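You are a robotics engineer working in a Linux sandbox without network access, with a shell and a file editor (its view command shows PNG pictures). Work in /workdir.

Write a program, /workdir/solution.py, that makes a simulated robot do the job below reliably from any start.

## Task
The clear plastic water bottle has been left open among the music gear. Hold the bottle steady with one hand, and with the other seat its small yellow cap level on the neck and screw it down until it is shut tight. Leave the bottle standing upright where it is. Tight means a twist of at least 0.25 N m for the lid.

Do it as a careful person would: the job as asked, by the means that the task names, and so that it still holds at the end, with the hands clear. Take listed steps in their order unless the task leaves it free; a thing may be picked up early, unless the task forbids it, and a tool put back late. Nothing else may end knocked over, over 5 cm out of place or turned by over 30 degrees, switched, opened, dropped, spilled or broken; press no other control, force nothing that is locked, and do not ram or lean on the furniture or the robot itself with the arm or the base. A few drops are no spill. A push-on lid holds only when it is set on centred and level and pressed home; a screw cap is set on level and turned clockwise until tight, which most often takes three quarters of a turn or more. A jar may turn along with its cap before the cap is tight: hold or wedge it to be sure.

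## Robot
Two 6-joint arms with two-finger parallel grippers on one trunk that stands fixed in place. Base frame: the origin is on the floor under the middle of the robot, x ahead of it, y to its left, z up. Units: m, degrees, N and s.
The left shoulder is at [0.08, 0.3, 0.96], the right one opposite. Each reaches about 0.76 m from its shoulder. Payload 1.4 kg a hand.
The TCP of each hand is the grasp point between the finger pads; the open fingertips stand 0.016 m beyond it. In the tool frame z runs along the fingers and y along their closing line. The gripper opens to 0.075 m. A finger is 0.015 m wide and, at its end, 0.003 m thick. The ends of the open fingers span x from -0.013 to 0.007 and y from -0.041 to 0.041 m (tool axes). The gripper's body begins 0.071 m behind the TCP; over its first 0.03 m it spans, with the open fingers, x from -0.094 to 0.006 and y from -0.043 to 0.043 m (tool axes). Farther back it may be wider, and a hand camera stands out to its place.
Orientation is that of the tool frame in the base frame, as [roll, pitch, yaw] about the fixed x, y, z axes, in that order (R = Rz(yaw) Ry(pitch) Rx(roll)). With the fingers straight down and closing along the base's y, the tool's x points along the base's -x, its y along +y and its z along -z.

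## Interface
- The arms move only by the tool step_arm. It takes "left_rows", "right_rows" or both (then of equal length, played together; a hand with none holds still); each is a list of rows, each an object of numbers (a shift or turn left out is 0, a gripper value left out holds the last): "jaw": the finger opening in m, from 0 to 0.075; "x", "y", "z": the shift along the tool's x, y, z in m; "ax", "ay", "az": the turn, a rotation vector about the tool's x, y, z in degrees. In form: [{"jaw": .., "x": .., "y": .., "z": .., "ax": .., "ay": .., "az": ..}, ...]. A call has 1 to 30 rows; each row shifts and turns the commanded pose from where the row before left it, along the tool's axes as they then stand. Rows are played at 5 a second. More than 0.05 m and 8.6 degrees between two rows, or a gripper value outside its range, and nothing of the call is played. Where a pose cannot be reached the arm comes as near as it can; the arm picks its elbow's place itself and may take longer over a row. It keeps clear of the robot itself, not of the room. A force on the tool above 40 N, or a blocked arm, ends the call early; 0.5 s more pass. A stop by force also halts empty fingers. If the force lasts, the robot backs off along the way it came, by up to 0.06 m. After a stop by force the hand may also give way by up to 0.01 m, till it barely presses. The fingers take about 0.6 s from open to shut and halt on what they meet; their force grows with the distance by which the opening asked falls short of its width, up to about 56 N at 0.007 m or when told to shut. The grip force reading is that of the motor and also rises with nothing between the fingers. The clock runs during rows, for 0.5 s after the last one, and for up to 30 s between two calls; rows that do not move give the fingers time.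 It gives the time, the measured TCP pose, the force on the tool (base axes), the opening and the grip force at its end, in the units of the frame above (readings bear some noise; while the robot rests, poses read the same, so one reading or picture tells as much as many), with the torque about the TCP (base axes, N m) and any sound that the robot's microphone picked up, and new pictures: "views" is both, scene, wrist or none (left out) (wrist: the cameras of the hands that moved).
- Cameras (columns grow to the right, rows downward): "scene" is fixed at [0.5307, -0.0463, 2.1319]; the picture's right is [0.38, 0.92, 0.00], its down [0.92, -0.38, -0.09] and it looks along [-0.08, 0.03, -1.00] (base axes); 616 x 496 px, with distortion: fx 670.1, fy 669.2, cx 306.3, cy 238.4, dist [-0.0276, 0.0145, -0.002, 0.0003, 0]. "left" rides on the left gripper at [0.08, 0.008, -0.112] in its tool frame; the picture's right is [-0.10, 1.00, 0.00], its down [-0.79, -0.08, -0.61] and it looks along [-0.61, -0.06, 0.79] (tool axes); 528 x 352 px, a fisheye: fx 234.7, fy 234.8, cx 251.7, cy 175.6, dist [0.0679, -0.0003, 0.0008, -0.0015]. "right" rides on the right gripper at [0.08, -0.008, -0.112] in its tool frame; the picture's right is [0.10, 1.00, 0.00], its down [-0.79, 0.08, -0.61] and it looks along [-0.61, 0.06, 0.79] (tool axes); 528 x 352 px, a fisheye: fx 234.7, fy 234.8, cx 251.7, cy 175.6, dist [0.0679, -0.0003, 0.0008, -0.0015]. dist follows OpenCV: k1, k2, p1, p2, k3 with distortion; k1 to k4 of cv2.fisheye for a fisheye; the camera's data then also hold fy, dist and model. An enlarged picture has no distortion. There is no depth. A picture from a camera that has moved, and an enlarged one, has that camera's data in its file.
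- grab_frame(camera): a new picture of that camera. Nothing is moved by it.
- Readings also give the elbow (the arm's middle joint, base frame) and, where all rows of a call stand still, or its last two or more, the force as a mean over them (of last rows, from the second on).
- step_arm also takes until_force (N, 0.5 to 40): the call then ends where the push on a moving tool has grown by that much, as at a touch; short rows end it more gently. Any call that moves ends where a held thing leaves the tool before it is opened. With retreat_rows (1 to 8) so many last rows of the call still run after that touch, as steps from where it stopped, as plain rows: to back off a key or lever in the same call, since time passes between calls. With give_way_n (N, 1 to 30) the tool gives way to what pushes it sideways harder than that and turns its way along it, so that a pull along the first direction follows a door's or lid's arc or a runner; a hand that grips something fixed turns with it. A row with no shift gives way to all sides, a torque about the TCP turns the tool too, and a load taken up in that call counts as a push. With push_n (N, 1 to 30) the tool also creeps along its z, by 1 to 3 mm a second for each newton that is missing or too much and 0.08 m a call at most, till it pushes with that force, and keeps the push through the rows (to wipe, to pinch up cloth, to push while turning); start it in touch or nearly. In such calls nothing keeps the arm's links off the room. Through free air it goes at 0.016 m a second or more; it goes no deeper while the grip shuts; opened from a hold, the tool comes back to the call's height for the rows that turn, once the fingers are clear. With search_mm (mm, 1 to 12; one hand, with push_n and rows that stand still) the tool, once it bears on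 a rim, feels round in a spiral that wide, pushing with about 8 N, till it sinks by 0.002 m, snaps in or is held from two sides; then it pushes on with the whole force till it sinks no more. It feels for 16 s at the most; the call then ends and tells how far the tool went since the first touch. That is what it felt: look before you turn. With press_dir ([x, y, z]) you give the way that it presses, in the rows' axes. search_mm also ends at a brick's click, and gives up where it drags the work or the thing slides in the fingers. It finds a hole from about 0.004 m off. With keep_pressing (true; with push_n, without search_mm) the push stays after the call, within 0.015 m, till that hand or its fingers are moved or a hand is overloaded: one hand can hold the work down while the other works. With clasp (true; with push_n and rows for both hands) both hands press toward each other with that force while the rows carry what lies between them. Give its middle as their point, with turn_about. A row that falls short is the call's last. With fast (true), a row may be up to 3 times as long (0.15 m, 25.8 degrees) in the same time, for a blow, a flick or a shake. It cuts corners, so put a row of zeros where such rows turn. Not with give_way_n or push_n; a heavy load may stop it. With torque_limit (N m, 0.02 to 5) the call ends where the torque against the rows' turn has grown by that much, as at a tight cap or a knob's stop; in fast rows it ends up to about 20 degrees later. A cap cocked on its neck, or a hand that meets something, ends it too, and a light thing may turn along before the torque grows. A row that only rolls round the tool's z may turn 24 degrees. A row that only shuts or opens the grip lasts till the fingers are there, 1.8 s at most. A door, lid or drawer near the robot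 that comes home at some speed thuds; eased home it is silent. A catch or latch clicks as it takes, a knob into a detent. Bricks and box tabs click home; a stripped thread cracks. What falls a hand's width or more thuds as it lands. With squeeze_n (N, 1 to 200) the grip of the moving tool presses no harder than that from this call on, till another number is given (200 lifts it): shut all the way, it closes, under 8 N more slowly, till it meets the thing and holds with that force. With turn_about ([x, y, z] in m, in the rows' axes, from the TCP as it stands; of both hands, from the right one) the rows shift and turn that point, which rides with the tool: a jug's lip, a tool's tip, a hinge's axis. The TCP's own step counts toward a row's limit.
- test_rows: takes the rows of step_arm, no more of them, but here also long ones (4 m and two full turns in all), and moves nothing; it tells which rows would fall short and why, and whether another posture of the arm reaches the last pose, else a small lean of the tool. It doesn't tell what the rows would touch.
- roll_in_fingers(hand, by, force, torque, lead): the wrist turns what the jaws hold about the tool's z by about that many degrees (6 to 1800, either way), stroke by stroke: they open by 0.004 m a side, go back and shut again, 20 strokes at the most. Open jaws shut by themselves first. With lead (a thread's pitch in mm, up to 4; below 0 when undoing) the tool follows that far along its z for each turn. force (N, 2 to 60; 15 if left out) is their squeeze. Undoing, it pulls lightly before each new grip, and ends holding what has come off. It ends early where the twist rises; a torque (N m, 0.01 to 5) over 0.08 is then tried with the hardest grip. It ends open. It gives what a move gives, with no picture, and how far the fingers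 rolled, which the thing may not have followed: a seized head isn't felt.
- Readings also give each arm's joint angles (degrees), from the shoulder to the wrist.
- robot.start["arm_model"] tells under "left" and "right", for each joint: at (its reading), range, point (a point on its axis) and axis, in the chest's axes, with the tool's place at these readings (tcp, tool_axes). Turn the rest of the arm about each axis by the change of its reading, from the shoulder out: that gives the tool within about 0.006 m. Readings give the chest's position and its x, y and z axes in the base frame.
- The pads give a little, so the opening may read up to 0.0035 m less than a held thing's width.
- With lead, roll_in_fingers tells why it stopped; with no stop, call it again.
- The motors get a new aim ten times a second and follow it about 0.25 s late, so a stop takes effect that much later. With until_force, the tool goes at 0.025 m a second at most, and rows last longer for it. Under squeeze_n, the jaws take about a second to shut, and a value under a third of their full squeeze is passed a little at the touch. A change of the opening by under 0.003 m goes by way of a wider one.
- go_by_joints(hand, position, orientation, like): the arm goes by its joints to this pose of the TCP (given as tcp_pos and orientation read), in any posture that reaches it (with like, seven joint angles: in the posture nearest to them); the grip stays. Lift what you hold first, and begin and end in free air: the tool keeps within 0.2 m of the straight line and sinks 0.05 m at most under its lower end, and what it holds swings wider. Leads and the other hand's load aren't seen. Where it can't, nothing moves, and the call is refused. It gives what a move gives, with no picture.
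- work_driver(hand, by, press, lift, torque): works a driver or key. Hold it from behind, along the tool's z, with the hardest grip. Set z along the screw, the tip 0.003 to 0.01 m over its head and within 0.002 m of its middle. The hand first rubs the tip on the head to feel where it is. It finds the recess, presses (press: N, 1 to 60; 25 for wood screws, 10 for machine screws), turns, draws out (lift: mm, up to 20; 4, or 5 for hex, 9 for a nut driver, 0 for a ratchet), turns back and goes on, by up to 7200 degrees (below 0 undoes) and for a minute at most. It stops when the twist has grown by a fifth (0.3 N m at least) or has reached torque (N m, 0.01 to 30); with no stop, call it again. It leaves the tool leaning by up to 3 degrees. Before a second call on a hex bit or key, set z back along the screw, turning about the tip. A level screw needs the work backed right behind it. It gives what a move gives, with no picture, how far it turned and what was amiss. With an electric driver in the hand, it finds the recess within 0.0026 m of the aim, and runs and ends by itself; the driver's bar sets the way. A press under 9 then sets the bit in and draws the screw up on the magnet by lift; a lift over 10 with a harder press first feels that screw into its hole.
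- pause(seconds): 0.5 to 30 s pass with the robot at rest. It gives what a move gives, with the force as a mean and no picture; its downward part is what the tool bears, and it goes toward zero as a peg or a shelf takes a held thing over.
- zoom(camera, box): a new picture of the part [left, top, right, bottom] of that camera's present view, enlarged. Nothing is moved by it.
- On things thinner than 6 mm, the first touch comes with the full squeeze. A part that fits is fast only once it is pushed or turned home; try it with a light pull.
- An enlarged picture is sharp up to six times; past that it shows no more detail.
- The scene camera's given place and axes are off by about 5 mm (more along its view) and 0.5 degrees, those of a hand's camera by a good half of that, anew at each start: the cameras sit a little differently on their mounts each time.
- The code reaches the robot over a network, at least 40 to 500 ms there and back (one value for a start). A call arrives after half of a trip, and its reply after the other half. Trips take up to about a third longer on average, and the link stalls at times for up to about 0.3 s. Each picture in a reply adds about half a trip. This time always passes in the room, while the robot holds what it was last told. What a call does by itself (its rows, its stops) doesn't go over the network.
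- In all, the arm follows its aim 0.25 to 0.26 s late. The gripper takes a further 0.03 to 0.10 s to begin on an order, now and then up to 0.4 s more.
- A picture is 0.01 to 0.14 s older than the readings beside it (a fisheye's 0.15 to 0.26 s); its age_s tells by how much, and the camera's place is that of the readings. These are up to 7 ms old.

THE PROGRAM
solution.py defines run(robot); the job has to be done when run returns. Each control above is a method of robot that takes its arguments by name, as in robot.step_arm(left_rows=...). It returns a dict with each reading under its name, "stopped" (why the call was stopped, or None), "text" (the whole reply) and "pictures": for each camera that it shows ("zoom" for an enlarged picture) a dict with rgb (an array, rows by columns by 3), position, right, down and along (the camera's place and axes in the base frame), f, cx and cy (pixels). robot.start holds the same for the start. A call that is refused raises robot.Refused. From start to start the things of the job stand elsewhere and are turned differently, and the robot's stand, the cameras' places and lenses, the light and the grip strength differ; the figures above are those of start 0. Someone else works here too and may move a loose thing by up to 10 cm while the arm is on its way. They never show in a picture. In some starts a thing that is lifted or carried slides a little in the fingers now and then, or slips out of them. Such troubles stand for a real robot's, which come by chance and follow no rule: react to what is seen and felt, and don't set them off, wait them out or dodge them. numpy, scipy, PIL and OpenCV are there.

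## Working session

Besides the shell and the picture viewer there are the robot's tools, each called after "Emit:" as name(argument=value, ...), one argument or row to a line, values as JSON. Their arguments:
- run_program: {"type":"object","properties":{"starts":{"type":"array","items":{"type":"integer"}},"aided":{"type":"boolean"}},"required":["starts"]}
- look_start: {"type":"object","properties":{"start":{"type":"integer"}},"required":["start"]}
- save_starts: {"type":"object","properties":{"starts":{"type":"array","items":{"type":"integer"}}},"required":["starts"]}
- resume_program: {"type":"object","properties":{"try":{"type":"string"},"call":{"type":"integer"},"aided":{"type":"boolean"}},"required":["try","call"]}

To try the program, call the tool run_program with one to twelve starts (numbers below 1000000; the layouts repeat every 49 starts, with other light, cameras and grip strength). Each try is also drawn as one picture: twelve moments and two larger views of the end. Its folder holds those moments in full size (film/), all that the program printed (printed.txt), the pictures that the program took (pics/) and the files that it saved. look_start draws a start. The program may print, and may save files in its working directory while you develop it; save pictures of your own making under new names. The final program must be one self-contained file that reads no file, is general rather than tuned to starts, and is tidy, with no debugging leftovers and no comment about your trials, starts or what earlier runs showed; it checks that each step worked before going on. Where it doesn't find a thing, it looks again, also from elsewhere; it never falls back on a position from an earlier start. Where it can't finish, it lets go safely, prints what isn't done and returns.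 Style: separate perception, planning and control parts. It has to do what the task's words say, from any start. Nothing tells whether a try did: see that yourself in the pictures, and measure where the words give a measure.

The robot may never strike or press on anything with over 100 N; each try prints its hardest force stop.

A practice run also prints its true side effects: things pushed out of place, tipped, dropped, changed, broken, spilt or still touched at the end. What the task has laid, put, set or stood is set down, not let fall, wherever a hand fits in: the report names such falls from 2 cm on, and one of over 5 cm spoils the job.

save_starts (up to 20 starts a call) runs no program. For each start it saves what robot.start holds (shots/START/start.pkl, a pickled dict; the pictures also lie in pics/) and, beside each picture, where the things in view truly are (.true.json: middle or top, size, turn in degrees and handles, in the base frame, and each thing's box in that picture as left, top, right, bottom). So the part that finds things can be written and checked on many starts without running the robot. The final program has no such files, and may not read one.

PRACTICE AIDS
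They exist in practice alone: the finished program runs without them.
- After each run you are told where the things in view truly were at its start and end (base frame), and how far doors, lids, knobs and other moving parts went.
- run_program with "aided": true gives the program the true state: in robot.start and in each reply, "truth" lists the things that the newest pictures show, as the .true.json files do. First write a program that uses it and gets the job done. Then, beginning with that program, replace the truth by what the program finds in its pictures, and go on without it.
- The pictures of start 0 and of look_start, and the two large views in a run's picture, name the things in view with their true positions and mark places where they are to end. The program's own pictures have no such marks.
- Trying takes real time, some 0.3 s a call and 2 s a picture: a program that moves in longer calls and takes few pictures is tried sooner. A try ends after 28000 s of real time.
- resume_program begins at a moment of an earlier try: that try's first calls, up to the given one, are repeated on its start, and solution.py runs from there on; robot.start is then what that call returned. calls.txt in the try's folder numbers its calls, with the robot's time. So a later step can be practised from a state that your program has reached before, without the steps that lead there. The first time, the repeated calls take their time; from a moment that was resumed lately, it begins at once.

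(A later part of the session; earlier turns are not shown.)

Emit:
run_program(
  starts=[49,50,51,52,53,56,58,59,60,61,63,64],
  aided=true,
)

```text
start 49: the program ran to its end; ended at 280 s after 186 calls; force stops 0; side effects: none; picture: runs/050_start49/film.png
truly, at the start (base frame, m): water bottle middle [0.535, -0.001, 0.856], turned 54.0 degrees; tape record key middle [0.443, 0.342, 0.793], slid to -0.0 (shut 0.0, open 0.002); tape play key middle [0.466, 0.319, 0.793], slid to -0.0 (shut 0.0, open 0.002); tape rewind key middle [0.489, 0.296, 0.793], slid to -0.0 (shut 0.0, open 0.002); tape stop key middle [0.511, 0.274, 0.793], slid to -0.0 (shut 0.0, open 0.002); tape recorder lid middle [0.535, 0.365, 0.807], turned to -0.0 degrees (shut 0.0, open 100.0); cassette middle [0.354, 0.438, 0.756], turned -37.0 degrees; tape recorder middle [0.552, 0.382, 0.778], turned -45.0 degrees; cassette middle [0.421, 0.506, 0.756], turned -46.0 degrees; marker pen middle [0.661, 0.301, 0.759], turned 40.0 degrees; velvet record brush middle [0.629, 0.163, 0.763], turned -35.0 degrees; cassette middle [0.488, 0.573, 0.756], turned -55.0 degrees; sponge middle [0.23, 0.541, 0.766]; lid middle [0.615, -0.049, 0.756], turned -45.0 degrees; rechargeable battery middle [0.269, 0.61, 0.757], turned -5.0 degrees; rechargeable battery middle [0.289, 0.656, 0.757], turned -35.0 degrees
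truly, at the end (base frame, m): water bottle middle [0.535, -0.002, 0.856], turned 53.0 degrees; tape record key middle [0.443, 0.342, 0.793], slid to -0.0 (shut 0.0, open 0.002); tape play key middle [0.466, 0.319, 0.793], slid to -0.0 (shut 0.0, open 0.002); tape rewind key middle [0.489, 0.296, 0.793], slid to -0.0 (shut 0.0, open 0.002); tape stop key middle [0.511, 0.274, 0.793], slid to -0.0 (shut 0.0, open 0.002); lid middle [0.535, -0.002, 0.96], turned 45.0 degrees; tape recorder lid middle [0.535, 0.365, 0.807], turned to -0.0 degrees (shut 0.0, open 100.0); cassette middle [0.354, 0.438, 0.756], turned -37.0 degrees; tape recorder middle [0.552, 0.382, 0.778], turned -45.0 degrees; cassette middle [0.421, 0.506, 0.756], turned -46.0 degrees; velvet record brush middle [0.629, 0.163, 0.763], turned -35.0 degrees; marker pen middle [0.661, 0.301, 0.759], turned 40.0 degrees; sponge middle [0.23, 0.541, 0.766]
truly, parts that move: tape record key slides from 0 (shut) to 2 (open) mm: -0 at the start, -0 to -0 on the way, -0 at the end; tape play key slides from 0 (shut) to 2 (open) mm: -0 at the start, -0 to -0 on the way, -0 at the end; tape rewind key slides from 0 (shut) to 2 (open) mm: -0 at the start, -0 to -0 on the way, -0 at the end; tape stop key slides from 0 (shut) to 2 (open) mm: -0 at the start, -0 to -0 on the way, -0 at the end; tape recorder lid turns from 0 (shut) to 100 (open) degrees: -0 at the start, -0 to -0 on the way, -0 at the end; speed switch slides from 0 (shut) to 30 (open) mm: 0 at the start, 0 to 0 on the way, 0 at the end; record player start key slides from 0 (shut) to 2 (open) mm: -0 at the start, -0 to -0 on the way, -0 at the end; record player volume knob turns from -140 (shut) to 140 (open) degrees: -140 at the start, -140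 to -140 on the way, -140 at the end
Setback: the cap is no longer where it was seen.
The cap is screwed on tight.
The bottle stands free.
calls 186 clock 279.4

start 50: the program ran to its end; ended at 397 s after 321 calls; force stops 0; side effects: none; picture: runs/050_start50/film.png
truly, at the start (base frame, m): water bottle middle [0.486, 0.093, 0.856], turned 111.0 degrees; tape record key middle [0.479, 0.377, 0.793], slid to -0.0 (shut 0.0, open 0.002); tape play key middle [0.501, 0.354, 0.793], slid to -0.0 (shut 0.0, open 0.002); tape rewind key middle [0.524, 0.332, 0.793], slid to -0.0 (shut 0.0, open 0.002); tape stop key middle [0.547, 0.309, 0.793], slid to -0.0 (shut 0.0, open 0.002); tape recorder lid middle [0.57, 0.401, 0.807], turned to -0.0 degrees (shut 0.0, open 100.0); cassette middle [0.389, 0.474, 0.756], turned -37.0 degrees; tape recorder middle [0.587, 0.417, 0.778], turned -45.0 degrees; cassette middle [0.456, 0.541, 0.756], turned -46.0 degrees; velvet record brush middle [0.665, 0.198, 0.763], turned -35.0 degrees; sponge middle [0.265, 0.576, 0.766]; marker pen middle [0.696, 0.336, 0.759], turned 40.0 degrees; cassette middle [0.523, 0.608, 0.756], turned -55.0 degrees; rechargeable battery middle [0.304, 0.645, 0.757], turned -5.0 degrees; top desk drawers desk drawer middle [0.46, 0.22, 0.504], slid to 0.0 (shut 0.0, open 0.385); lid middle [0.651, -0.014, 0.756], turned -45.0 degrees
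truly, at the end (base frame, m): water bottle middle [0.489, 0.092, 0.856], turned 108.0 degrees; lid middle [0.489, 0.092, 0.96], turned 36.0 degrees; tape record key middle [0.479, 0.377, 0.793], slid to -0.0 (shut 0.0, open 0.002); tape play key middle [0.501, 0.354, 0.793], slid to -0.0 (shut 0.0, open 0.002); tape rewind key middle [0.524, 0.332, 0.793], slid to -0.0 (shut 0.0, open 0.002); tape stop key middle [0.547, 0.309, 0.793], slid to -0.0 (shut 0.0, open 0.002); tape recorder lid middle [0.57, 0.401, 0.807], turned to -0.0 degrees (shut 0.0, open 100.0); cassette middle [0.389, 0.474, 0.756], turned -37.0 degrees; tape recorder middle [0.587, 0.417, 0.778], turned -45.0 degrees; velvet record brush middle [0.665, 0.198, 0.763], turned -35.0 degrees; cassette middle [0.456, 0.541, 0.756], turned -46.0 degrees
truly, parts that move: tape record key slides from 0 (shut) to 2 (open) mm: -0 at the start, -0 to -0 on the way, -0 at the end; tape play key slides from 0 (shut) to 2 (open) mm: -0 at the start, -0 to -0 on the way, -0 at the end; tape rewind key slides from 0 (shut) to 2 (open) mm: -0 at the start, -0 to -0 on the way, -0 at the end; tape stop key slides from 0 (shut) to 2 (open) mm: -0 at the start, -0 to -0 on the way, -0 at the end; tape recorder lid turns from 0 (shut) to 100 (open) degrees: -0 at the start, -0 to -0 on the way, -0 at the end; top desk drawers desk drawer slides from 0 (shut) to 385 (open) mm: 0 at the start, 0 to 0 on the way, 0 at the end; speed switch slides from 0 (shut) to 30 (open) mm: 0 at the start, 0 to 0 on the way, 0 at the end; record player start key slides from 0 (shut) to 2 (open) mm: -0 at the start, -0 to -0 on the way, -0 at the end
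Setback: the neck is not where it should be.
Setback: the cap lies too far for this pinch of the left hand.
The cap is screwed on tight.
The bottle stands free.
calls 321 clock 397.2

start 51: the program ran to its end; ended at 367 s after 283 calls; force stops 0; side effects: none; picture: runs/050_start51/film.png
truly, at the start (base frame, m): water bottle middle [0.535, -0.028, 0.856], turned 165.0 degrees; tape record key middle [0.514, 0.412, 0.793], slid to -0.0 (shut 0.0, open 0.002); tape play key middle [0.537, 0.39, 0.793], slid to -0.0 (shut 0.0, open 0.002); tape rewind key middle [0.559, 0.367, 0.793], slid to -0.0 (shut 0.0, open 0.002); tape stop key middle [0.582, 0.344, 0.793], slid to -0.0 (shut 0.0, open 0.002); cassette middle [0.424, 0.509, 0.756], turned -37.0 degrees; tape recorder lid middle [0.606, 0.436, 0.807], turned to -0.0 degrees (shut 0.0, open 100.0); tape recorder middle [0.622, 0.453, 0.778], turned -45.0 degrees; cassette middle [0.491, 0.576, 0.756], turned -46.0 degrees; velvet record brush middle [0.7, 0.233, 0.763], turned -35.0 degrees; sponge middle [0.301, 0.612, 0.766]; marker pen middle [0.732, 0.371, 0.759], turned 40.0 degrees; top desk drawers desk drawer middle [0.495, 0.255, 0.504], slid to 0.0 (shut 0.0, open 0.385); cassette middle [0.559, 0.643, 0.756], turned -55.0 degrees; rechargeable battery middle [0.34, 0.681, 0.757], turned -5.0 degrees; lid middle [0.686, 0.021, 0.756], turned -45.0 degrees
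truly, at the end (base frame, m): water bottle middle [0.536, -0.029, 0.856], turned 153.0 degrees; lid middle [0.536, -0.029, 0.96], turned 41.0 degrees; tape record key middle [0.514, 0.412, 0.793], slid to -0.0 (shut 0.0, open 0.002); tape play key middle [0.537, 0.39, 0.793], slid to -0.0 (shut 0.0, open 0.002); tape rewind key middle [0.559, 0.367, 0.793], slid to -0.0 (shut 0.0, open 0.002); tape stop key middle [0.582, 0.344, 0.793], slid to -0.0 (shut 0.0, open 0.002); tape recorder lid middle [0.606, 0.436, 0.807], turned to -0.0 degrees (shut 0.0, open 100.0); cassette middle [0.424, 0.509, 0.756], turned -37.0 degrees; tape recorder middle [0.622, 0.453, 0.778], turned -45.0 degrees
truly, parts that move: tape record key slides from 0 (shut) to 2 (open) mm: -0 at the start, -0 to -0 on the way, -0 at the end; tape play key slides from 0 (shut) to 2 (open) mm: -0 at the start, -0 to -0 on the way, -0 at the end; tape rewind key slides from 0 (shut) to 2 (open) mm: -0 at the start, -0 to -0 on the way, -0 at the end; tape stop key slides from 0 (shut) to 2 (open) mm: -0 at the start, -0 to -0 on the way, -0 at the end; tape recorder lid turns from 0 (shut) to 100 (open) degrees: -0 at the start, -0 to -0 on the way, -0 at the end; top desk drawers desk drawer slides from 0 (shut) to 385 (open) mm: 0 at the start, 0 to 0 on the way, 0 at the end; platter turns from 0 (shut) to 360 (open) degrees: -0 at the start, -0 to -0 on the way, -0 at the end; record player volume knob turns from -140 (shut) to 140 (open) degrees: -140 at the start, -140 to -140 on the way, -140 at the end
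Setback: the bottle has been moved.
The cap is screwed on tight.
The bottle stands free.
calls 283 clock 366.4

start 52: the program ran to its end; ended at 336 s after 212 calls; force stops 0; side effects: none; picture: runs/050_start52/film.png
truly, at the start (base frame, m): water bottle middle [0.507, 0.019, 0.856], turned -115.0 degrees; tape record key middle [0.514, 0.342, 0.793], slid to -0.0 (shut 0.0, open 0.002); tape play key middle [0.537, 0.319, 0.793], slid to -0.0 (shut 0.0, open 0.002); tape rewind key middle [0.559, 0.296, 0.793], slid to -0.0 (shut 0.0, open 0.002); cassette middle [0.424, 0.438, 0.756], turned -37.0 degrees; tape stop key middle [0.582, 0.274, 0.793], slid to -0.0 (shut 0.0, open 0.002); tape recorder lid middle [0.606, 0.365, 0.807], turned to -0.0 degrees (shut 0.0, open 100.0); cassette middle [0.491, 0.506, 0.756], turned -46.0 degrees; tape recorder middle [0.622, 0.382, 0.778], turned -45.0 degrees; sponge middle [0.301, 0.541, 0.766]; rechargeable battery middle [0.34, 0.61, 0.757], turned -5.0 degrees; cassette middle [0.559, 0.573, 0.756], turned -55.0 degrees; velvet record brush middle [0.7, 0.163, 0.763], turned -35.0 degrees; marker pen middle [0.732, 0.301, 0.759], turned 40.0 degrees; rechargeable battery middle [0.36, 0.656, 0.757], turned -35.0 degrees; lid middle [0.686, -0.049, 0.756], turned -45.0 degrees
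truly, at the end (base frame, m): water bottle middle [0.509, 0.02, 0.856], turned -116.0 degrees; lid middle [0.509, 0.02, 0.96], turned 105.0 degrees; tape record key middle [0.514, 0.342, 0.793], slid to -0.0 (shut 0.0, open 0.002); tape play key middle [0.537, 0.319, 0.793], slid to -0.0 (shut 0.0, open 0.002); tape rewind key middle [0.559, 0.296, 0.793], slid to -0.0 (shut 0.0, open 0.002); tape stop key middle [0.582, 0.274, 0.793], slid to -0.0 (shut 0.0, open 0.002); cassette middle [0.424, 0.438, 0.756], turned -37.0 degrees; tape recorder lid middle [0.606, 0.365, 0.807], turned to -0.0 degrees (shut 0.0, open 100.0); tape recorder middle [0.622, 0.382, 0.778], turned -45.0 degrees; sponge middle [0.301, 0.541, 0.766]; cassette middle [0.491, 0.506, 0.756], turned -46.0 degrees
truly, parts that move: tape record key slides from 0 (shut) to 2 (open) mm: -0 at the start, -0 to -0 on the way, -0 at the end; tape play key slides from 0 (shut) to 2 (open) mm: -0 at the start, -0 to -0 on the way, -0 at the end; tape rewind key slides from 0 (shut) to 2 (open) mm: -0 at the start, -0 to -0 on the way, -0 at the end; tape stop key slides from 0 (shut) to 2 (open) mm: -0 at the start, -0 to -0 on the way, -0 at the end; tape recorder lid turns from 0 (shut) to 100 (open) degrees: -0 at the start, -0 to -0 on the way, -0 at the end; record player start key slides from 0 (shut) to 2 (open) mm: -0 at the start, -0 to -0 on the way, -0 at the end; platter turns from 0 (shut) to 360 (open) degrees: -0 at the start, -0 to -0 on the way, -0 at the end; record player volume knob turns from -140 (shut) to 140 (open) degrees: -140 at the start, -140 to -140 on the way, -140 at the end
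Setback: the bottle has been moved.
The cap is screwed on tight.
The bottle stands free.
calls 212 clock 335.2

start 53: the program ran to its end; ended at 258 s after 212 calls; force stops 0; side effects: none; picture: runs/050_start53/film.png
truly, at the start (base frame, m): water bottle middle [0.52, 0.045, 0.856], turned 63.0 degrees; tape play key middle [0.431, 0.354, 0.793], slid to -0.0 (shut 0.0, open 0.002); tape rewind key middle [0.453, 0.332, 0.793], slid to -0.0 (shut 0.0, open 0.002); tape record key middle [0.408, 0.377, 0.793], slid to -0.0 (shut 0.0, open 0.002); tape stop key middle [0.476, 0.309, 0.793], slid to -0.0 (shut 0.0, open 0.002); tape recorder lid middle [0.5, 0.401, 0.807], turned to -0.0 degrees (shut 0.0, open 100.0); tape recorder middle [0.516, 0.417, 0.778], turned -45.0 degrees; cassette middle [0.318, 0.474, 0.756], turned -37.0 degrees; velvet record brush middle [0.594, 0.198, 0.763], turned -35.0 degrees; marker pen middle [0.626, 0.336, 0.759], turned 40.0 degrees; cassette middle [0.385, 0.541, 0.756], turned -46.0 degrees; cassette middle [0.453, 0.608, 0.756], turned -55.0 degrees; lid middle [0.58, -0.014, 0.756], turned -45.0 degrees; sponge middle [0.194, 0.576, 0.766]; top desk drawers desk drawer middle [0.389, 0.22, 0.504], slid to 0.0 (shut 0.0, open 0.385); cereal bowl middle [0.569, 0.689, 0.784], turned -45.0 degrees
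truly, at the end (base frame, m): water bottle middle [0.518, 0.044, 0.856], turned 57.0 degrees; lid middle [0.518, 0.044, 0.96], turned 33.0 degrees; tape rewind key middle [0.453, 0.332, 0.793], slid to -0.0 (shut 0.0, open 0.002); tape play key middle [0.431, 0.354, 0.793], slid to -0.0 (shut 0.0, open 0.002); tape stop key middle [0.476, 0.309, 0.793], slid to -0.0 (shut 0.0, open 0.002); tape record key middle [0.408, 0.377, 0.793], slid to -0.0 (shut 0.0, open 0.002); tape recorder lid middle [0.5, 0.401, 0.807], turned to -0.0 degrees (shut 0.0, open 100.0); tape recorder middle [0.516, 0.417, 0.778], turned -45.0 degrees; cassette middle [0.318, 0.474, 0.756], turned -37.0 degrees; velvet record brush middle [0.594, 0.198, 0.763], turned -35.0 degrees; marker pen middle [0.626, 0.336, 0.759], turned 40.0 degrees; cassette middle [0.385, 0.541, 0.756], turned -46.0 degrees
truly, parts that move: tape play key slides from 0 (shut) to 2 (open) mm: -0 at the start, -0 to -0 on the way, -0 at the end; tape rewind key slides from 0 (shut) to 2 (open) mm: -0 at the start, -0 to -0 on the way, -0 at the end; tape record key slides from 0 (shut) to 2 (open) mm: -0 at the start, -0 to -0 on the way, -0 at the end; tape stop key slides from 0 (shut) to 2 (open) mm: -0 at the start, -0 to -0 on the way, -0 at the end; tape recorder lid turns from 0 (shut) to 100 (open) degrees: -0 at the start, -0 to -0 on the way, -0 at the end; top desk drawers desk drawer slides from 0 (shut) to 385 (open) mm: 0 at the start, 0 to 0 on the way, 0 at the end; speed switch slides from 0 (shut) to 30 (open) mm: 0 at the start, 0 to 0 on the way, 0 at the end; record player start key slides from 0 (shut) to 2 (open) mm: -0 at the start, -0 to -0 on the way, -0 at the end
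Looking for the bottle again: the bottle is no longer where it was seen.
The cap is screwed on tight.
The bottle stands free.
calls 212 clock 257.4

start 56: the program ran to its end; ended at 170 s after 111 calls; force stops 3, the hardest at 40 N; side effects: water/cap is still touched; picture: runs/050_start56/film.png
truly, at the start (base frame, m): water bottle middle [0.561, -0.064, 0.856], turned 144.0 degrees; tape play key middle [0.501, 0.354, 0.793], slid to -0.0 (shut 0.0, open 0.002); tape rewind key middle [0.524, 0.332, 0.793], slid to -0.0 (shut 0.0, open 0.002); tape stop key middle [0.547, 0.309, 0.793], slid to -0.0 (shut 0.0, open 0.002); tape recorder lid middle [0.57, 0.401, 0.807], turned to -0.0 degrees (shut 0.0, open 100.0); cassette middle [0.389, 0.474, 0.756], turned -37.0 degrees; tape recorder middle [0.587, 0.417, 0.778], turned -45.0 degrees; cassette middle [0.456, 0.541, 0.756], turned -46.0 degrees; velvet record brush middle [0.665, 0.198, 0.763], turned -35.0 degrees; marker pen middle [0.696, 0.336, 0.759], turned 40.0 degrees; sponge middle [0.265, 0.576, 0.766]; cassette middle [0.523, 0.608, 0.756], turned -55.0 degrees; rechargeable battery middle [0.304, 0.645, 0.757], turned -5.0 degrees; top desk drawers desk drawer middle [0.46, 0.22, 0.504], slid to 0.0 (shut 0.0, open 0.385); lid middle [0.651, -0.014, 0.756], turned -45.0 degrees; rechargeable battery middle [0.324, 0.691, 0.757], turned -35.0 degrees
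truly, at the end (base frame, m): water bottle middle [0.561, -0.064, 0.856], turned 144.0 degrees; lid middle [0.662, 0.044, 0.764], turned -41.0 degrees; velvet record brush middle [0.665, 0.198, 0.763], turned -35.0 degrees; speed switch middle [0.853, 0.012, 0.806], slid to 0.0 (shut 0.0, open 0.03); platter middle [0.904, 0.126, 0.807], turned to -0.0 degrees (shut 0.0, open 360.0); record player middle [0.926, 0.092, 0.804], turned -45.0 degrees; record player start key middle [0.923, -0.046, 0.802], slid to -0.0 (shut 0.0, open 0.002); tape stop key middle [0.547, 0.309, 0.793], slid to -0.0 (shut 0.0, open 0.002); marker pen middle [0.696, 0.336, 0.759], turned 40.0 degrees; tape rewind key middle [0.524, 0.332, 0.793], slid to -0.0 (shut 0.0, open 0.002); record player volume knob middle [0.949, -0.072, 0.808], turned to -140.0 degrees (shut -140.0, open 140.0); tape play key middle [0.501, 0.354, 0.793], slid to -0.0 (shut 0.0, open 0.002); tape recorder lid middle [0.57, 0.401, 0.807], turned to -0.0 degrees (shut 0.0, open 100.0); tonearm middle [1.025, 0.035, 0.848], turned to 13.9 degrees (shut 14.0, open -2.0); tape record key middle [0.479, 0.377, 0.793], slid to -0.0 (shut 0.0, open 0.002); tape recorder middle [0.587, 0.417, 0.778], turned -45.0 degrees
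truly, parts that move: tape play key slides from 0 (shut) to 2 (open) mm: -0 at the start, -0 to -0 on the way, -0 at the end; tape rewind key slides from 0 (shut) to 2 (open) mm: -0 at the start, -0 to -0 on the way, -0 at the end; tape stop key slides from 0 (shut) to 2 (open) mm: -0 at the start, -0 to -0 on the way, -0 at the end; tape recorder lid turns from 0 (shut) to 100 (open) degrees: -0 at the start, -0 to -0 on the way, -0 at the end; top desk drawers desk drawer slides from 0 (shut) to 385 (open) mm: 0 at the start, 0 to 0 on the way, 0 at the end; speed switch slides from 0 (shut) to 30 (open) mm: 0 at the start, 0 to 0 on the way, 0 at the end; platter turns from 0 (shut) to 360 (open) degrees: -0 at the start, -0 to -0 on the way, -0 at the end; record player start key slides from 0 (shut) to 2 (open) mm: -0 at the start, -0 to -0 on the way, -0 at the end
Setback: the neck is not where it should be.
Setback: stopped in row 3 (left hand): the force on the tool passed its limit at 40 N (the readings are from after the stop); the commanded pose is now the measured one.
Setback: stopped in row 2 (left hand): the force on the tool passed its limit at 40 N (the readings are from after the stop); the commanded pose is now the measured one.
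Setback: stopped in row 4 (left hand): the force on the tool passed its limit at 40 N (the readings are from after the stop); the commanded pose is now the measured one.
Not done: the cap is not screwed on tight.
Not done: the hands could not be taken clear.
calls 111 clock 169.9

start 58: the program ran to its end; ended at 277 s after 238 calls; force stops 0; side effects: none; picture: runs/050_start58/film.png
truly, at the start (base frame, m): water bottle middle [0.508, -0.064, 0.856], turned 105.0 degrees; tape record key middle [0.479, 0.377, 0.793], slid to -0.0 (shut 0.0, open 0.002); tape play key middle [0.501, 0.354, 0.793], slid to -0.0 (shut 0.0, open 0.002); tape rewind key middle [0.524, 0.332, 0.793], slid to -0.0 (shut 0.0, open 0.002); tape stop key middle [0.547, 0.309, 0.793], slid to -0.0 (shut 0.0, open 0.002); tape recorder lid middle [0.57, 0.401, 0.807], turned to -0.0 degrees (shut 0.0, open 100.0); cassette middle [0.389, 0.474, 0.756], turned -37.0 degrees; tape recorder middle [0.587, 0.417, 0.778], turned -45.0 degrees; cassette middle [0.456, 0.541, 0.756], turned -46.0 degrees; velvet record brush middle [0.665, 0.198, 0.763], turned -35.0 degrees; marker pen middle [0.696, 0.336, 0.759], turned 40.0 degrees; sponge middle [0.265, 0.576, 0.766]; cassette middle [0.523, 0.608, 0.756], turned -55.0 degrees; rechargeable battery middle [0.304, 0.645, 0.757], turned -5.0 degrees; top desk drawers desk drawer middle [0.46, 0.22, 0.504], slid to 0.0 (shut 0.0, open 0.385); lid middle [0.651, -0.014, 0.756], turned -45.0 degrees
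truly, at the end (base frame, m): water bottle middle [0.512, -0.068, 0.856], turned 97.0 degrees; lid middle [0.512, -0.068, 0.96], turned 58.0 degrees; tape record key middle [0.479, 0.377, 0.793], slid to -0.0 (shut 0.0, open 0.002); tape play key middle [0.501, 0.354, 0.793], slid to -0.0 (shut 0.0, open 0.002); tape rewind key middle [0.524, 0.332, 0.793], slid to -0.0 (shut 0.0, open 0.002); tape stop key middle [0.547, 0.309, 0.793], slid to -0.0 (shut 0.0, open 0.002); tape recorder lid middle [0.57, 0.401, 0.807], turned to -0.0 degrees (shut 0.0, open 100.0); cassette middle [0.389, 0.474, 0.756], turned -37.0 degrees; tape recorder middle [0.587, 0.417, 0.778], turned -45.0 degrees; velvet record brush middle [0.665, 0.198, 0.763], turned -35.0 degrees; cassette middle [0.456, 0.541, 0.756], turned -46.0 degrees
truly, parts that move: tape record key slides from 0 (shut) to 2 (open) mm: -0 at the start, -0 to -0 on the way, -0 at the end; tape play key slides from 0 (shut) to 2 (open) mm: -0 at the start, -0 to -0 on the way, -0 at the end; tape rewind key slides from 0 (shut) to 2 (open) mm: -0 at the start, -0 to -0 on the way, -0 at the end; tape stop key slides from 0 (shut) to 2 (open) mm: -0 at the start, -0 to -0 on the way, -0 at the end; tape recorder lid turns from 0 (shut) to 100 (open) degrees: -0 at the start, -0 to -0 on the way, -0 at the end; top desk drawers desk drawer slides from 0 (shut) to 385 (open) mm: 0 at the start, 0 to 0 on the way, 0 at the end; speed switch slides from 0 (shut) to 30 (open) mm: 0 at the start, 0 to 0 on the way, 0 at the end; platter turns from 0 (shut) to 360 (open) degrees: -0 at the start, -0 to -0 on the way, -0 at the end
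Setback: the held thing left the tool.
The cap is screwed on tight.
The bottle stands free.
calls 238 clock 277.1

start 59: the program ran to its end; ended at 376 s after 289 calls; force stops 0; side effects: none; picture: runs/050_start59/film.png
truly, at the start (base frame, m): water bottle middle [0.528, 0.023, 0.856], turned -91.0 degrees; tape record key middle [0.479, 0.377, 0.793], slid to -0.0 (shut 0.0, open 0.002); tape play key middle [0.501, 0.354, 0.793], slid to -0.0 (shut 0.0, open 0.002); tape rewind key middle [0.524, 0.332, 0.793], slid to -0.0 (shut 0.0, open 0.002); tape stop key middle [0.547, 0.309, 0.793], slid to -0.0 (shut 0.0, open 0.002); tape recorder lid middle [0.57, 0.401, 0.807], turned to -0.0 degrees (shut 0.0, open 100.0); cassette middle [0.389, 0.474, 0.756], turned -37.0 degrees; tape recorder middle [0.587, 0.417, 0.778], turned -45.0 degrees; cassette middle [0.456, 0.541, 0.756], turned -46.0 degrees; velvet record brush middle [0.665, 0.198, 0.763], turned -35.0 degrees; marker pen middle [0.696, 0.336, 0.759], turned 40.0 degrees; sponge middle [0.265, 0.576, 0.766]; cassette middle [0.523, 0.608, 0.756], turned -55.0 degrees; rechargeable battery middle [0.304, 0.645, 0.757], turned -5.0 degrees; top desk drawers desk drawer middle [0.46, 0.22, 0.504], slid to 0.0 (shut 0.0, open 0.385); lid middle [0.651, -0.014, 0.756], turned -45.0 degrees
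truly, at the end (base frame, m): water bottle middle [0.529, 0.023, 0.856], turned -92.0 degrees; lid middle [0.529, 0.023, 0.96], turned 36.0 degrees; tape record key middle [0.479, 0.377, 0.793], slid to -0.0 (shut 0.0, open 0.002); tape play key middle [0.501, 0.354, 0.793], slid to -0.0 (shut 0.0, open 0.002); tape rewind key middle [0.524, 0.332, 0.793], slid to -0.0 (shut 0.0, open 0.002); tape stop key middle [0.547, 0.309, 0.793], slid to -0.0 (shut 0.0, open 0.002); tape recorder lid middle [0.57, 0.401, 0.807], turned to -0.0 degrees (shut 0.0, open 100.0); cassette middle [0.389, 0.474, 0.756], turned -37.0 degrees; tape recorder middle [0.587, 0.417, 0.778], turned -45.0 degrees; velvet record brush middle [0.665, 0.198, 0.763], turned -35.0 degrees; cassette middle [0.456, 0.541, 0.756], turned -46.0 degrees
truly, parts that move: tape record key slides from 0 (shut) to 2 (open) mm: -0 at the start, -0 to -0 on the way, -0 at the end; tape play key slides from 0 (shut) to 2 (open) mm: -0 at the start, -0 to -0 on the way, -0 at the end; tape rewind key slides from 0 (shut) to 2 (open) mm: -0 at the start, -0 to -0 on the way, -0 at the end; tape stop key slides from 0 (shut) to 2 (open) mm: -0 at the start, -0 to -0 on the way, -0 at the end; tape recorder lid turns from 0 (shut) to 100 (open) degrees: -0 at the start, -0 to -0 on the way, -0 at the end; top desk drawers desk drawer slides from 0 (shut) to 385 (open) mm: 0 at the start, 0 to 0 on the way, 0 at the end; record player volume knob turns from -140 (shut) to 140 (open) degrees: -140 at the start, -140 to -140 on the way, -140 at the end; platter turns from 0 (shut) to 360 (open) degrees: -0 at the start, -0 to -0 on the way, -0 at the end
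Setback: the held thing left the tool.
The cap is screwed on tight.
The bottle stands free.
calls 289 clock 375.2

start 60: the program ran to its end; ended at 1728 s after 1590 calls; force stops 0; side effects: none; picture: runs/050_start60/film.png
truly, at the start (base frame, m): water bottle middle [0.53, 0.03, 0.856], turned -6.0 degrees; tape record key middle [0.514, 0.342, 0.793], slid to -0.0 (shut 0.0, open 0.002); tape play key middle [0.537, 0.319, 0.793], slid to -0.0 (shut 0.0, open 0.002); tape rewind key middle [0.559, 0.296, 0.793], slid to -0.0 (shut 0.0, open 0.002); cassette middle [0.424, 0.438, 0.756], turned -37.0 degrees; tape stop key middle [0.582, 0.274, 0.793], slid to -0.0 (shut 0.0, open 0.002); tape recorder lid middle [0.606, 0.365, 0.807], turned to -0.0 degrees (shut 0.0, open 100.0); cassette middle [0.491, 0.506, 0.756], turned -46.0 degrees; tape recorder middle [0.622, 0.382, 0.778], turned -45.0 degrees; sponge middle [0.301, 0.541, 0.766]; rechargeable battery middle [0.34, 0.61, 0.757], turned -5.0 degrees; cassette middle [0.559, 0.573, 0.756], turned -55.0 degrees; velvet record brush middle [0.7, 0.163, 0.763], turned -35.0 degrees; marker pen middle [0.732, 0.301, 0.759], turned 40.0 degrees; rechargeable battery middle [0.36, 0.656, 0.757], turned -35.0 degrees; lid middle [0.686, -0.049, 0.756], turned -45.0 degrees
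truly, at the end (base frame, m): water bottle middle [0.535, 0.03, 0.856], turned -5.0 degrees; tape record key middle [0.514, 0.342, 0.793], slid to -0.0 (shut 0.0, open 0.002); tape play key middle [0.537, 0.319, 0.793], slid to -0.0 (shut 0.0, open 0.002); tape rewind key middle [0.559, 0.296, 0.793], slid to -0.0 (shut 0.0, open 0.002); tape stop key middle [0.582, 0.274, 0.793], slid to -0.0 (shut 0.0, open 0.002); cassette middle [0.424, 0.438, 0.756], turned -37.0 degrees; tape recorder lid middle [0.606, 0.365, 0.807], turned to -0.0 degrees (shut 0.0, open 100.0); tape recorder middle [0.622, 0.382, 0.778], turned -45.0 degrees; sponge middle [0.301, 0.541, 0.766]; cassette middle [0.491, 0.506, 0.756], turned -46.0 degrees; lid middle [0.588, -0.048, 0.756], turned -156.0 degrees
truly, parts that move: tape record key slides from 0 (shut) to 2 (open) mm: -0 at the start, -0 to -0 on the way, -0 at the end; tape play key slides from 0 (shut) to 2 (open) mm: -0 at the start, -0 to -0 on the way, -0 at the end; tape rewind key slides from 0 (shut) to 2 (open) mm: -0 at the start, -0 to -0 on the way, -0 at the end; tape stop key slides from 0 (shut) to 2 (open) mm: -0 at the start, -0 to -0 on the way, -0 at the end; tape recorder lid turns from 0 (shut) to 100 (open) degrees: -0 at the start, -0 to -0 on the way, -0 at the end; speed switch slides from 0 (shut) to 30 (open) mm: 0 at the start, 0 to 0 on the way, 0 at the end; platter turns from 0 (shut) to 360 (open) degrees: -0 at the start, -0 to -0 on the way, -0 at the end; record player volume knob turns from -140 (shut) to 140 (open) degrees: -140 at the start, -140 to -140 on the way, -140 at the end
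Setback: the held thing left the tool.
Setback: the cap does not take the thread.
Setback: the cap is not where it should be.
Setback: the cap does not take the thread.
Setback: the cap does not take the thread.
Setback: the cap does not take the thread.
Setback: the cap does not take the thread.
Setback: the cap does not take the thread.
Not done: the cap is not screwed on tight.
The bottle stands free.
calls 1590 clock 1728.1

start 61: the program ran to its end; ended at 312 s after 215 calls; force stops 0; side effects: none; picture: runs/050_start61/film.png
truly, at the start (base frame, m): water bottle middle [0.476, 0.155, 0.856], turned -78.0 degrees; tape rewind key middle [0.489, 0.367, 0.793], slid to -0.0 (shut 0.0, open 0.002); tape play key middle [0.466, 0.39, 0.793], slid to -0.0 (shut 0.0, open 0.002); tape stop key middle [0.511, 0.344, 0.793], slid to -0.0 (shut 0.0, open 0.002); tape record key middle [0.443, 0.412, 0.793], slid to -0.0 (shut 0.0, open 0.002); tape recorder lid middle [0.535, 0.436, 0.807], turned to -0.0 degrees (shut 0.0, open 100.0); tape recorder middle [0.552, 0.453, 0.778], turned -45.0 degrees; cassette middle [0.354, 0.509, 0.756], turned -37.0 degrees; velvet record brush middle [0.629, 0.233, 0.763], turned -35.0 degrees; marker pen middle [0.661, 0.371, 0.759], turned 40.0 degrees; cassette middle [0.421, 0.576, 0.756], turned -46.0 degrees; lid middle [0.615, 0.021, 0.756], turned -45.0 degrees; sponge middle [0.23, 0.612, 0.766]; cassette middle [0.488, 0.643, 0.756], turned -55.0 degrees; top desk drawers desk drawer middle [0.425, 0.255, 0.504], slid to 0.0 (shut 0.0, open 0.385); rechargeable battery middle [0.269, 0.681, 0.757], turned -5.0 degrees
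truly, at the end (base frame, m): water bottle middle [0.475, 0.153, 0.856], turned -79.0 degrees; lid middle [0.475, 0.153, 0.96], turned 90.0 degrees; tape rewind key middle [0.489, 0.367, 0.793], slid to -0.0 (shut 0.0, open 0.002); tape play key middle [0.466, 0.39, 0.793], slid to -0.0 (shut 0.0, open 0.002); tape stop key middle [0.511, 0.344, 0.793], slid to -0.0 (shut 0.0, open 0.002); tape record key middle [0.443, 0.412, 0.793], slid to -0.0 (shut 0.0, open 0.002); tape recorder lid middle [0.535, 0.436, 0.807], turned to -0.0 degrees (shut 0.0, open 100.0); cassette middle [0.354, 0.509, 0.756], turned -37.0 degrees; tape recorder middle [0.552, 0.453, 0.778], turned -45.0 degrees; velvet record brush middle [0.629, 0.233, 0.763], turned -35.0 degrees
truly, parts that move: tape rewind key slides from 0 (shut) to 2 (open) mm: -0 at the start, -0 to -0 on the way, -0 at the end; tape play key slides from 0 (shut) to 2 (open) mm: -0 at the start, -0 to -0 on the way, -0 at the end; tape stop key slides from 0 (shut) to 2 (open) mm: -0 at the start, -0 to -0 on the way, -0 at the end; tape record key slides from 0 (shut) to 2 (open) mm: -0 at the start, -0 to -0 on the way, -0 at the end; tape recorder lid turns from 0 (shut) to 100 (open) degrees: -0 at the start, -0 to -0 on the way, -0 at the end; top desk drawers desk drawer slides from 0 (shut) to 385 (open) mm: 0 at the start, 0 to 0 on the way, 0 at the end; platter turns from 0 (shut) to 360 (open) degrees: -0 at the start, -0 to -0 on the way, -0 at the end; record player volume knob turns from -140 (shut) to 140 (open) degrees: -140 at the start, -140 to -140 on the way, -140 at the end
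The cap is screwed on tight.
The bottle stands free.
calls 215 clock 311.0

start 63: the program ran to its end; ended at 249 s after 171 calls; force stops 0; side effects: none; picture: runs/050_start63/film.png
truly, at the start (base frame, m): water bottle middle [0.454, 0.12, 0.856], turned 150.0 degrees; tape play key middle [0.466, 0.39, 0.793], slid to -0.0 (shut 0.0, open 0.002); tape rewind key middle [0.489, 0.367, 0.793], slid to -0.0 (shut 0.0, open 0.002); tape record key middle [0.443, 0.412, 0.793], slid to -0.0 (shut 0.0, open 0.002); tape stop key middle [0.511, 0.344, 0.793], slid to -0.0 (shut 0.0, open 0.002); tape recorder lid middle [0.535, 0.436, 0.807], turned to -0.0 degrees (shut 0.0, open 100.0); tape recorder middle [0.552, 0.453, 0.778], turned -45.0 degrees; cassette middle [0.354, 0.509, 0.756], turned -37.0 degrees; velvet record brush middle [0.629, 0.233, 0.763], turned -35.0 degrees; marker pen middle [0.661, 0.371, 0.759], turned 40.0 degrees; cassette middle [0.421, 0.576, 0.756], turned -46.0 degrees; sponge middle [0.23, 0.612, 0.766]; cassette middle [0.488, 0.643, 0.756], turned -55.0 degrees; lid middle [0.615, 0.021, 0.756], turned -45.0 degrees; top desk drawers desk drawer middle [0.425, 0.255, 0.504], slid to 0.0 (shut 0.0, open 0.385)
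truly, at the end (base frame, m): water bottle middle [0.456, 0.122, 0.856], turned 151.0 degrees; lid middle [0.456, 0.122, 0.96], turned 95.0 degrees; tape rewind key middle [0.489, 0.367, 0.793], slid to -0.0 (shut 0.0, open 0.002); tape play key middle [0.466, 0.39, 0.793], slid to -0.0 (shut 0.0, open 0.002); tape stop key middle [0.511, 0.344, 0.793], slid to -0.0 (shut 0.0, open 0.002); tape record key middle [0.443, 0.412, 0.793], slid to -0.0 (shut 0.0, open 0.002); tape recorder lid middle [0.535, 0.436, 0.807], turned to -0.0 degrees (shut 0.0, open 100.0); cassette middle [0.354, 0.509, 0.756], turned -37.0 degrees; velvet record brush middle [0.629, 0.233, 0.763], turned -35.0 degrees; tape recorder middle [0.552, 0.453, 0.778], turned -45.0 degrees; marker pen middle [0.661, 0.371, 0.759], turned 40.0 degrees
truly, parts that move: tape play key slides from 0 (shut) to 2 (open) mm: -0 at the start, -0 to -0 on the way, -0 at the end; tape rewind key slides from 0 (shut) to 2 (open) mm: -0 at the start, -0 to -0 on the way, -0 at the end; tape record key slides from 0 (shut) to 2 (open) mm: -0 at the start, -0 to -0 on the way, -0 at the end; tape stop key slides from 0 (shut) to 2 (open) mm: -0 at the start, -0 to -0 on the way, -0 at the end; tape recorder lid turns from 0 (shut) to 100 (open) degrees: -0 at the start, -0 to -0 on the way, -0 at the end; top desk drawers desk drawer slides from 0 (shut) to 385 (open) mm: 0 at the start, 0 to 0 on the way, 0 at the end; record player start key slides from 0 (shut) to 2 (open) mm: -0 at the start, -0 to -0 on the way, -0 at the end; platter turns from 0 (shut) to 360 (open) degrees: -0 at the start, -0 to -0 on the way, -0 at the end
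The cap is screwed on tight.
The bottle stands free.
calls 171 clock 248.8

start 64: the program ran to its end; ended at 304 s after 374 calls; force stops 0; side effects: none; picture: runs/050_start64/film.png
truly, at the start (base frame, m): water bottle middle [0.505, 0.03, 0.856], turned -175.0 degrees; tape record key middle [0.514, 0.342, 0.793], slid to -0.0 (shut 0.0, open 0.002); tape play key middle [0.537, 0.319, 0.793], slid to -0.0 (shut 0.0, open 0.002); tape rewind key middle [0.559, 0.296, 0.793], slid to -0.0 (shut 0.0, open 0.002); cassette middle [0.424, 0.438, 0.756], turned -37.0 degrees; tape stop key middle [0.582, 0.274, 0.793], slid to -0.0 (shut 0.0, open 0.002); tape recorder lid middle [0.606, 0.365, 0.807], turned to -0.0 degrees (shut 0.0, open 100.0); cassette middle [0.491, 0.506, 0.756], turned -46.0 degrees; tape recorder middle [0.622, 0.382, 0.778], turned -45.0 degrees; sponge middle [0.301, 0.541, 0.766]; rechargeable battery middle [0.34, 0.61, 0.757], turned -5.0 degrees; cassette middle [0.559, 0.573, 0.756], turned -55.0 degrees; velvet record brush middle [0.7, 0.163, 0.763], turned -35.0 degrees; marker pen middle [0.732, 0.301, 0.759], turned 40.0 degrees; rechargeable battery middle [0.36, 0.656, 0.757], turned -35.0 degrees; lid middle [0.686, -0.049, 0.756], turned -45.0 degrees
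truly, at the end (base frame, m): water bottle middle [0.505, 0.03, 0.856], turned -175.0 degrees; tape record key middle [0.514, 0.342, 0.793], slid to -0.0 (shut 0.0, open 0.002); tape play key middle [0.537, 0.319, 0.793], slid to -0.0 (shut 0.0, open 0.002); tape rewind key middle [0.559, 0.296, 0.793], slid to -0.0 (shut 0.0, open 0.002); tape stop key middle [0.582, 0.274, 0.793], slid to -0.0 (shut 0.0, open 0.002); cassette middle [0.424, 0.438, 0.756], turned -37.0 degrees; tape recorder lid middle [0.606, 0.365, 0.807], turned to -0.0 degrees (shut 0.0, open 100.0); tape recorder middle [0.622, 0.382, 0.778], turned -45.0 degrees; sponge middle [0.301, 0.541, 0.766]; cassette middle [0.491, 0.506, 0.756], turned -46.0 degrees
truly, parts that move: tape record key slides from 0 (shut) to 2 (open) mm: -0 at the start, -0 to -0 on the way, -0 at the end; tape play key slides from 0 (shut) to 2 (open) mm: -0 at the start, -0 to -0 on the way, -0 at the end; tape rewind key slides from 0 (shut) to 2 (open) mm: -0 at the start, -0 to -0 on the way, -0 at the end; tape stop key slides from 0 (shut) to 2 (open) mm: -0 at the start, -0 to -0 on the way, -0 at the end; tape recorder lid turns from 0 (shut) to 100 (open) degrees: -0 at the start, -0 to -0 on the way, -0 at the end; speed switch slides from 0 (shut) to 30 (open) mm: 0 at the start, 0 to 0 on the way, 0 at the end; record player start key slides from 0 (shut) to 2 (open) mm: -0 at the start, -0 to -0 on the way, -0 at the end; record player volume knob turns from -140 (shut) to 140 (open) degrees: -140 at the start, -140 to -140 on the way, -140 at the end
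Setback: the held thing left the tool.
Setback: no hand can get at the cap.
Setback: no hand can get at the cap.
Setback: no hand can get at the cap.
Setback: no hand can get at the cap.
Setback: the cap is no longer where it was seen.
Setback: the cap is no longer where it was seen.
Setback: no hand can get at the cap.
Not done: the cap is not screwed on tight.
The bottle stands free.
calls 374 clock 303.7
```

```bash
cd /workdir; awk '$1>=40' runs/050_start56/trace.txt | grep -v ' rest \| settle ' | cut -c1-200 | head -70
```

```text
 40  54.4 TRUTH lid [0.652, -0.017, 0.803] -> [0.649, 0.014, 0.791] tilt 2
 42  59.2 FAULT bottle2 (0.03, 0.05)
 45  63.0 fit ring_outline 0.818 [569.6 -60.7 764.9] [-24.6 -47.5 4.9] [-3.7 -0.3]
 46  66.5 run-up    r p[525.5 -105.1 859.5] e[3.0 1.1 4.3] miss[0.9 -0.7 -2.5] 0.3 F[-0 1 2] T[-0.02 0.08 -0.04] g75.0 el116
 49  69.2 fit bottle_outline 0.749 [556.8 -67.9 762.8] [-12.7 -7.2 -2.1] [-4.0 0.4]
 50  72.3 run-up    r p[521.0 -100.3 859.6] e[-0.6 -2.1 -8.0] miss[-0.2 -1.1 -1.2] 0.3 F[2 -0 -5] T[-0.02 -0.08 0.06] g75.0 el117
 52  73.6 fit bottle_outline 0.742 [555.9 -65.2 764.4] [-0.9 2.7 1.5] [-4.1 0.3]
 56  80.0 at bottle r p[548.3 -63.0 861.2] e[-0.3 0.9 -5.1] miss[-1.8 0.1 -3.0] 0.4 F[-2 -0 0] T[-0.02 0.00 0.04] g75.0 el107
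 58  82.8 holding   r p[548.7 -63.0 861.6] e[-0.6 -0.3 -0.8]  F[0 0 -0] T[0.03 -0.07 0.07] g60.5 el107
 58  82.8 stroke 47.500 az -17 lean 54 slack 44
 62  87.1 fit ring_outline 0.247 [586.7 -5.1 785.3] [-9.8 15.0 22.8] [-2.1 1.1]
 63  87.1 fit ring_outline 0.666 [592.6 -16.4 811.9] [-3.9 3.7 49.4] [-3.4 0.8]
 64  87.1 fit cap_side_outline 0.887 [581.9 -14.1 1009.8] [-0.1 -1.7 -0.0] [-3.8 1.4]
 64  87.1 neck [1.1 -0.3 198.1] [-0.4 0.7] h [9.2 0.1 17.7] | w[560 -63 857] y144 t0 l[582 -10 1004] y-1 t2
 64  87.1 stroke 35.000 az -16 lean 52 slack 23
 65  93.3 line up   l p[572.1 -12.1 1048.5] e[0.3 1.5 3.9] miss[0.5 -0.6 -0.7] 0.3 F[-5 5 -4] T[-0.03 -0.05 -0.06] g30.7 el36
 67  94.6 fit ring_outline 0.334 [598.2 -4.4 809.9] [4.4 12.3 -2.1] [-5.3 -2.0]
 68  94.6 fit ring_outline 0.388 [567.3 3.3 804.7] [-26.5 20.0 -7.3] [1.5 -1.2]
 68  94.6 PRINT Setback: the neck is not where it should be.
 83 122.8 TRUTH lid [0.592, 0.086, 1.012] -> [0.675, 0.062, 0.799] tilt 0
 84 125.2 TRUTH lid [0.675, 0.062, 0.799] -> [0.674, 0.062, 0.767] tilt 1
 85 127.6 TRUTH lid [0.674, 0.062, 0.767] -> [0.667, 0.045, 0.757] tilt 3
 86 129.0 STOPPED stopped in row 3 (left hand): the force on the tool passed its limit at 40 N (the readings are from after the stop); the commanded pose is now the measured one
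 89 132.6 anchored [2.2 -0.2 6.6]
 89 132.6 PRINT Setback: stopped in row 3 (left hand): the force on the tool passed its limit at 40 N (the readings are from after the stop); the commanded pose is now the measured one.
 90 134.4 TRUTH lid [0.675, 0.041, 0.765] -> [0.665, 0.043, 0.772] tilt 1
 91 136.6 TRUTH lid [0.665, 0.043, 0.772] -> [0.685, 0.058, 0.823] tilt 5
101 154.5 TRUTH lid [0.593, 0.087, 1.011] -> [0.669, 0.064, 0.795] tilt 1
102 156.8 TRUTH lid [0.669, 0.064, 0.795] -> [0.669, 0.064, 0.769] tilt 1
103 159.4 TRUTH lid [0.669, 0.064, 0.769] -> [0.666, 0.044, 0.757] tilt 1
104 160.6 STOPPED stopped in row 2 (left hand): the force on the tool passed its limit at 40 N (the readings are from after the stop); the commanded pose is now the measured one
107 164.3 anchored [-1.1 0.3 -2.3]
107 164.3 PRINT Setback: stopped in row 2 (left hand): the force on the tool passed its limit at 40 N (the readings are from after the stop); the commanded pose is now the measured one.
108 166.2 TRUTH lid [0.669, 0.043, 0.757] -> [0.655, 0.046, 0.757] tilt 2
108 166.2 STOPPED stopped in row 4 (left hand): the force on the tool passed its limit at 40 N (the readings are from after the stop); the commanded pose is now the measured one
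111 169.9 anchored [3.3 -1.8 10.3]
111 169.9 PRINT Setback: stopped in row 4 (left hand): the force on the tool passed its limit at 40 N (the readings are from after the stop); the commanded pose is now the measured one.
111 169.9 PRINT Not done: the cap is not screwed on tight.
111 169.9 PRINT Not done: the hands could not be taken clear.
```

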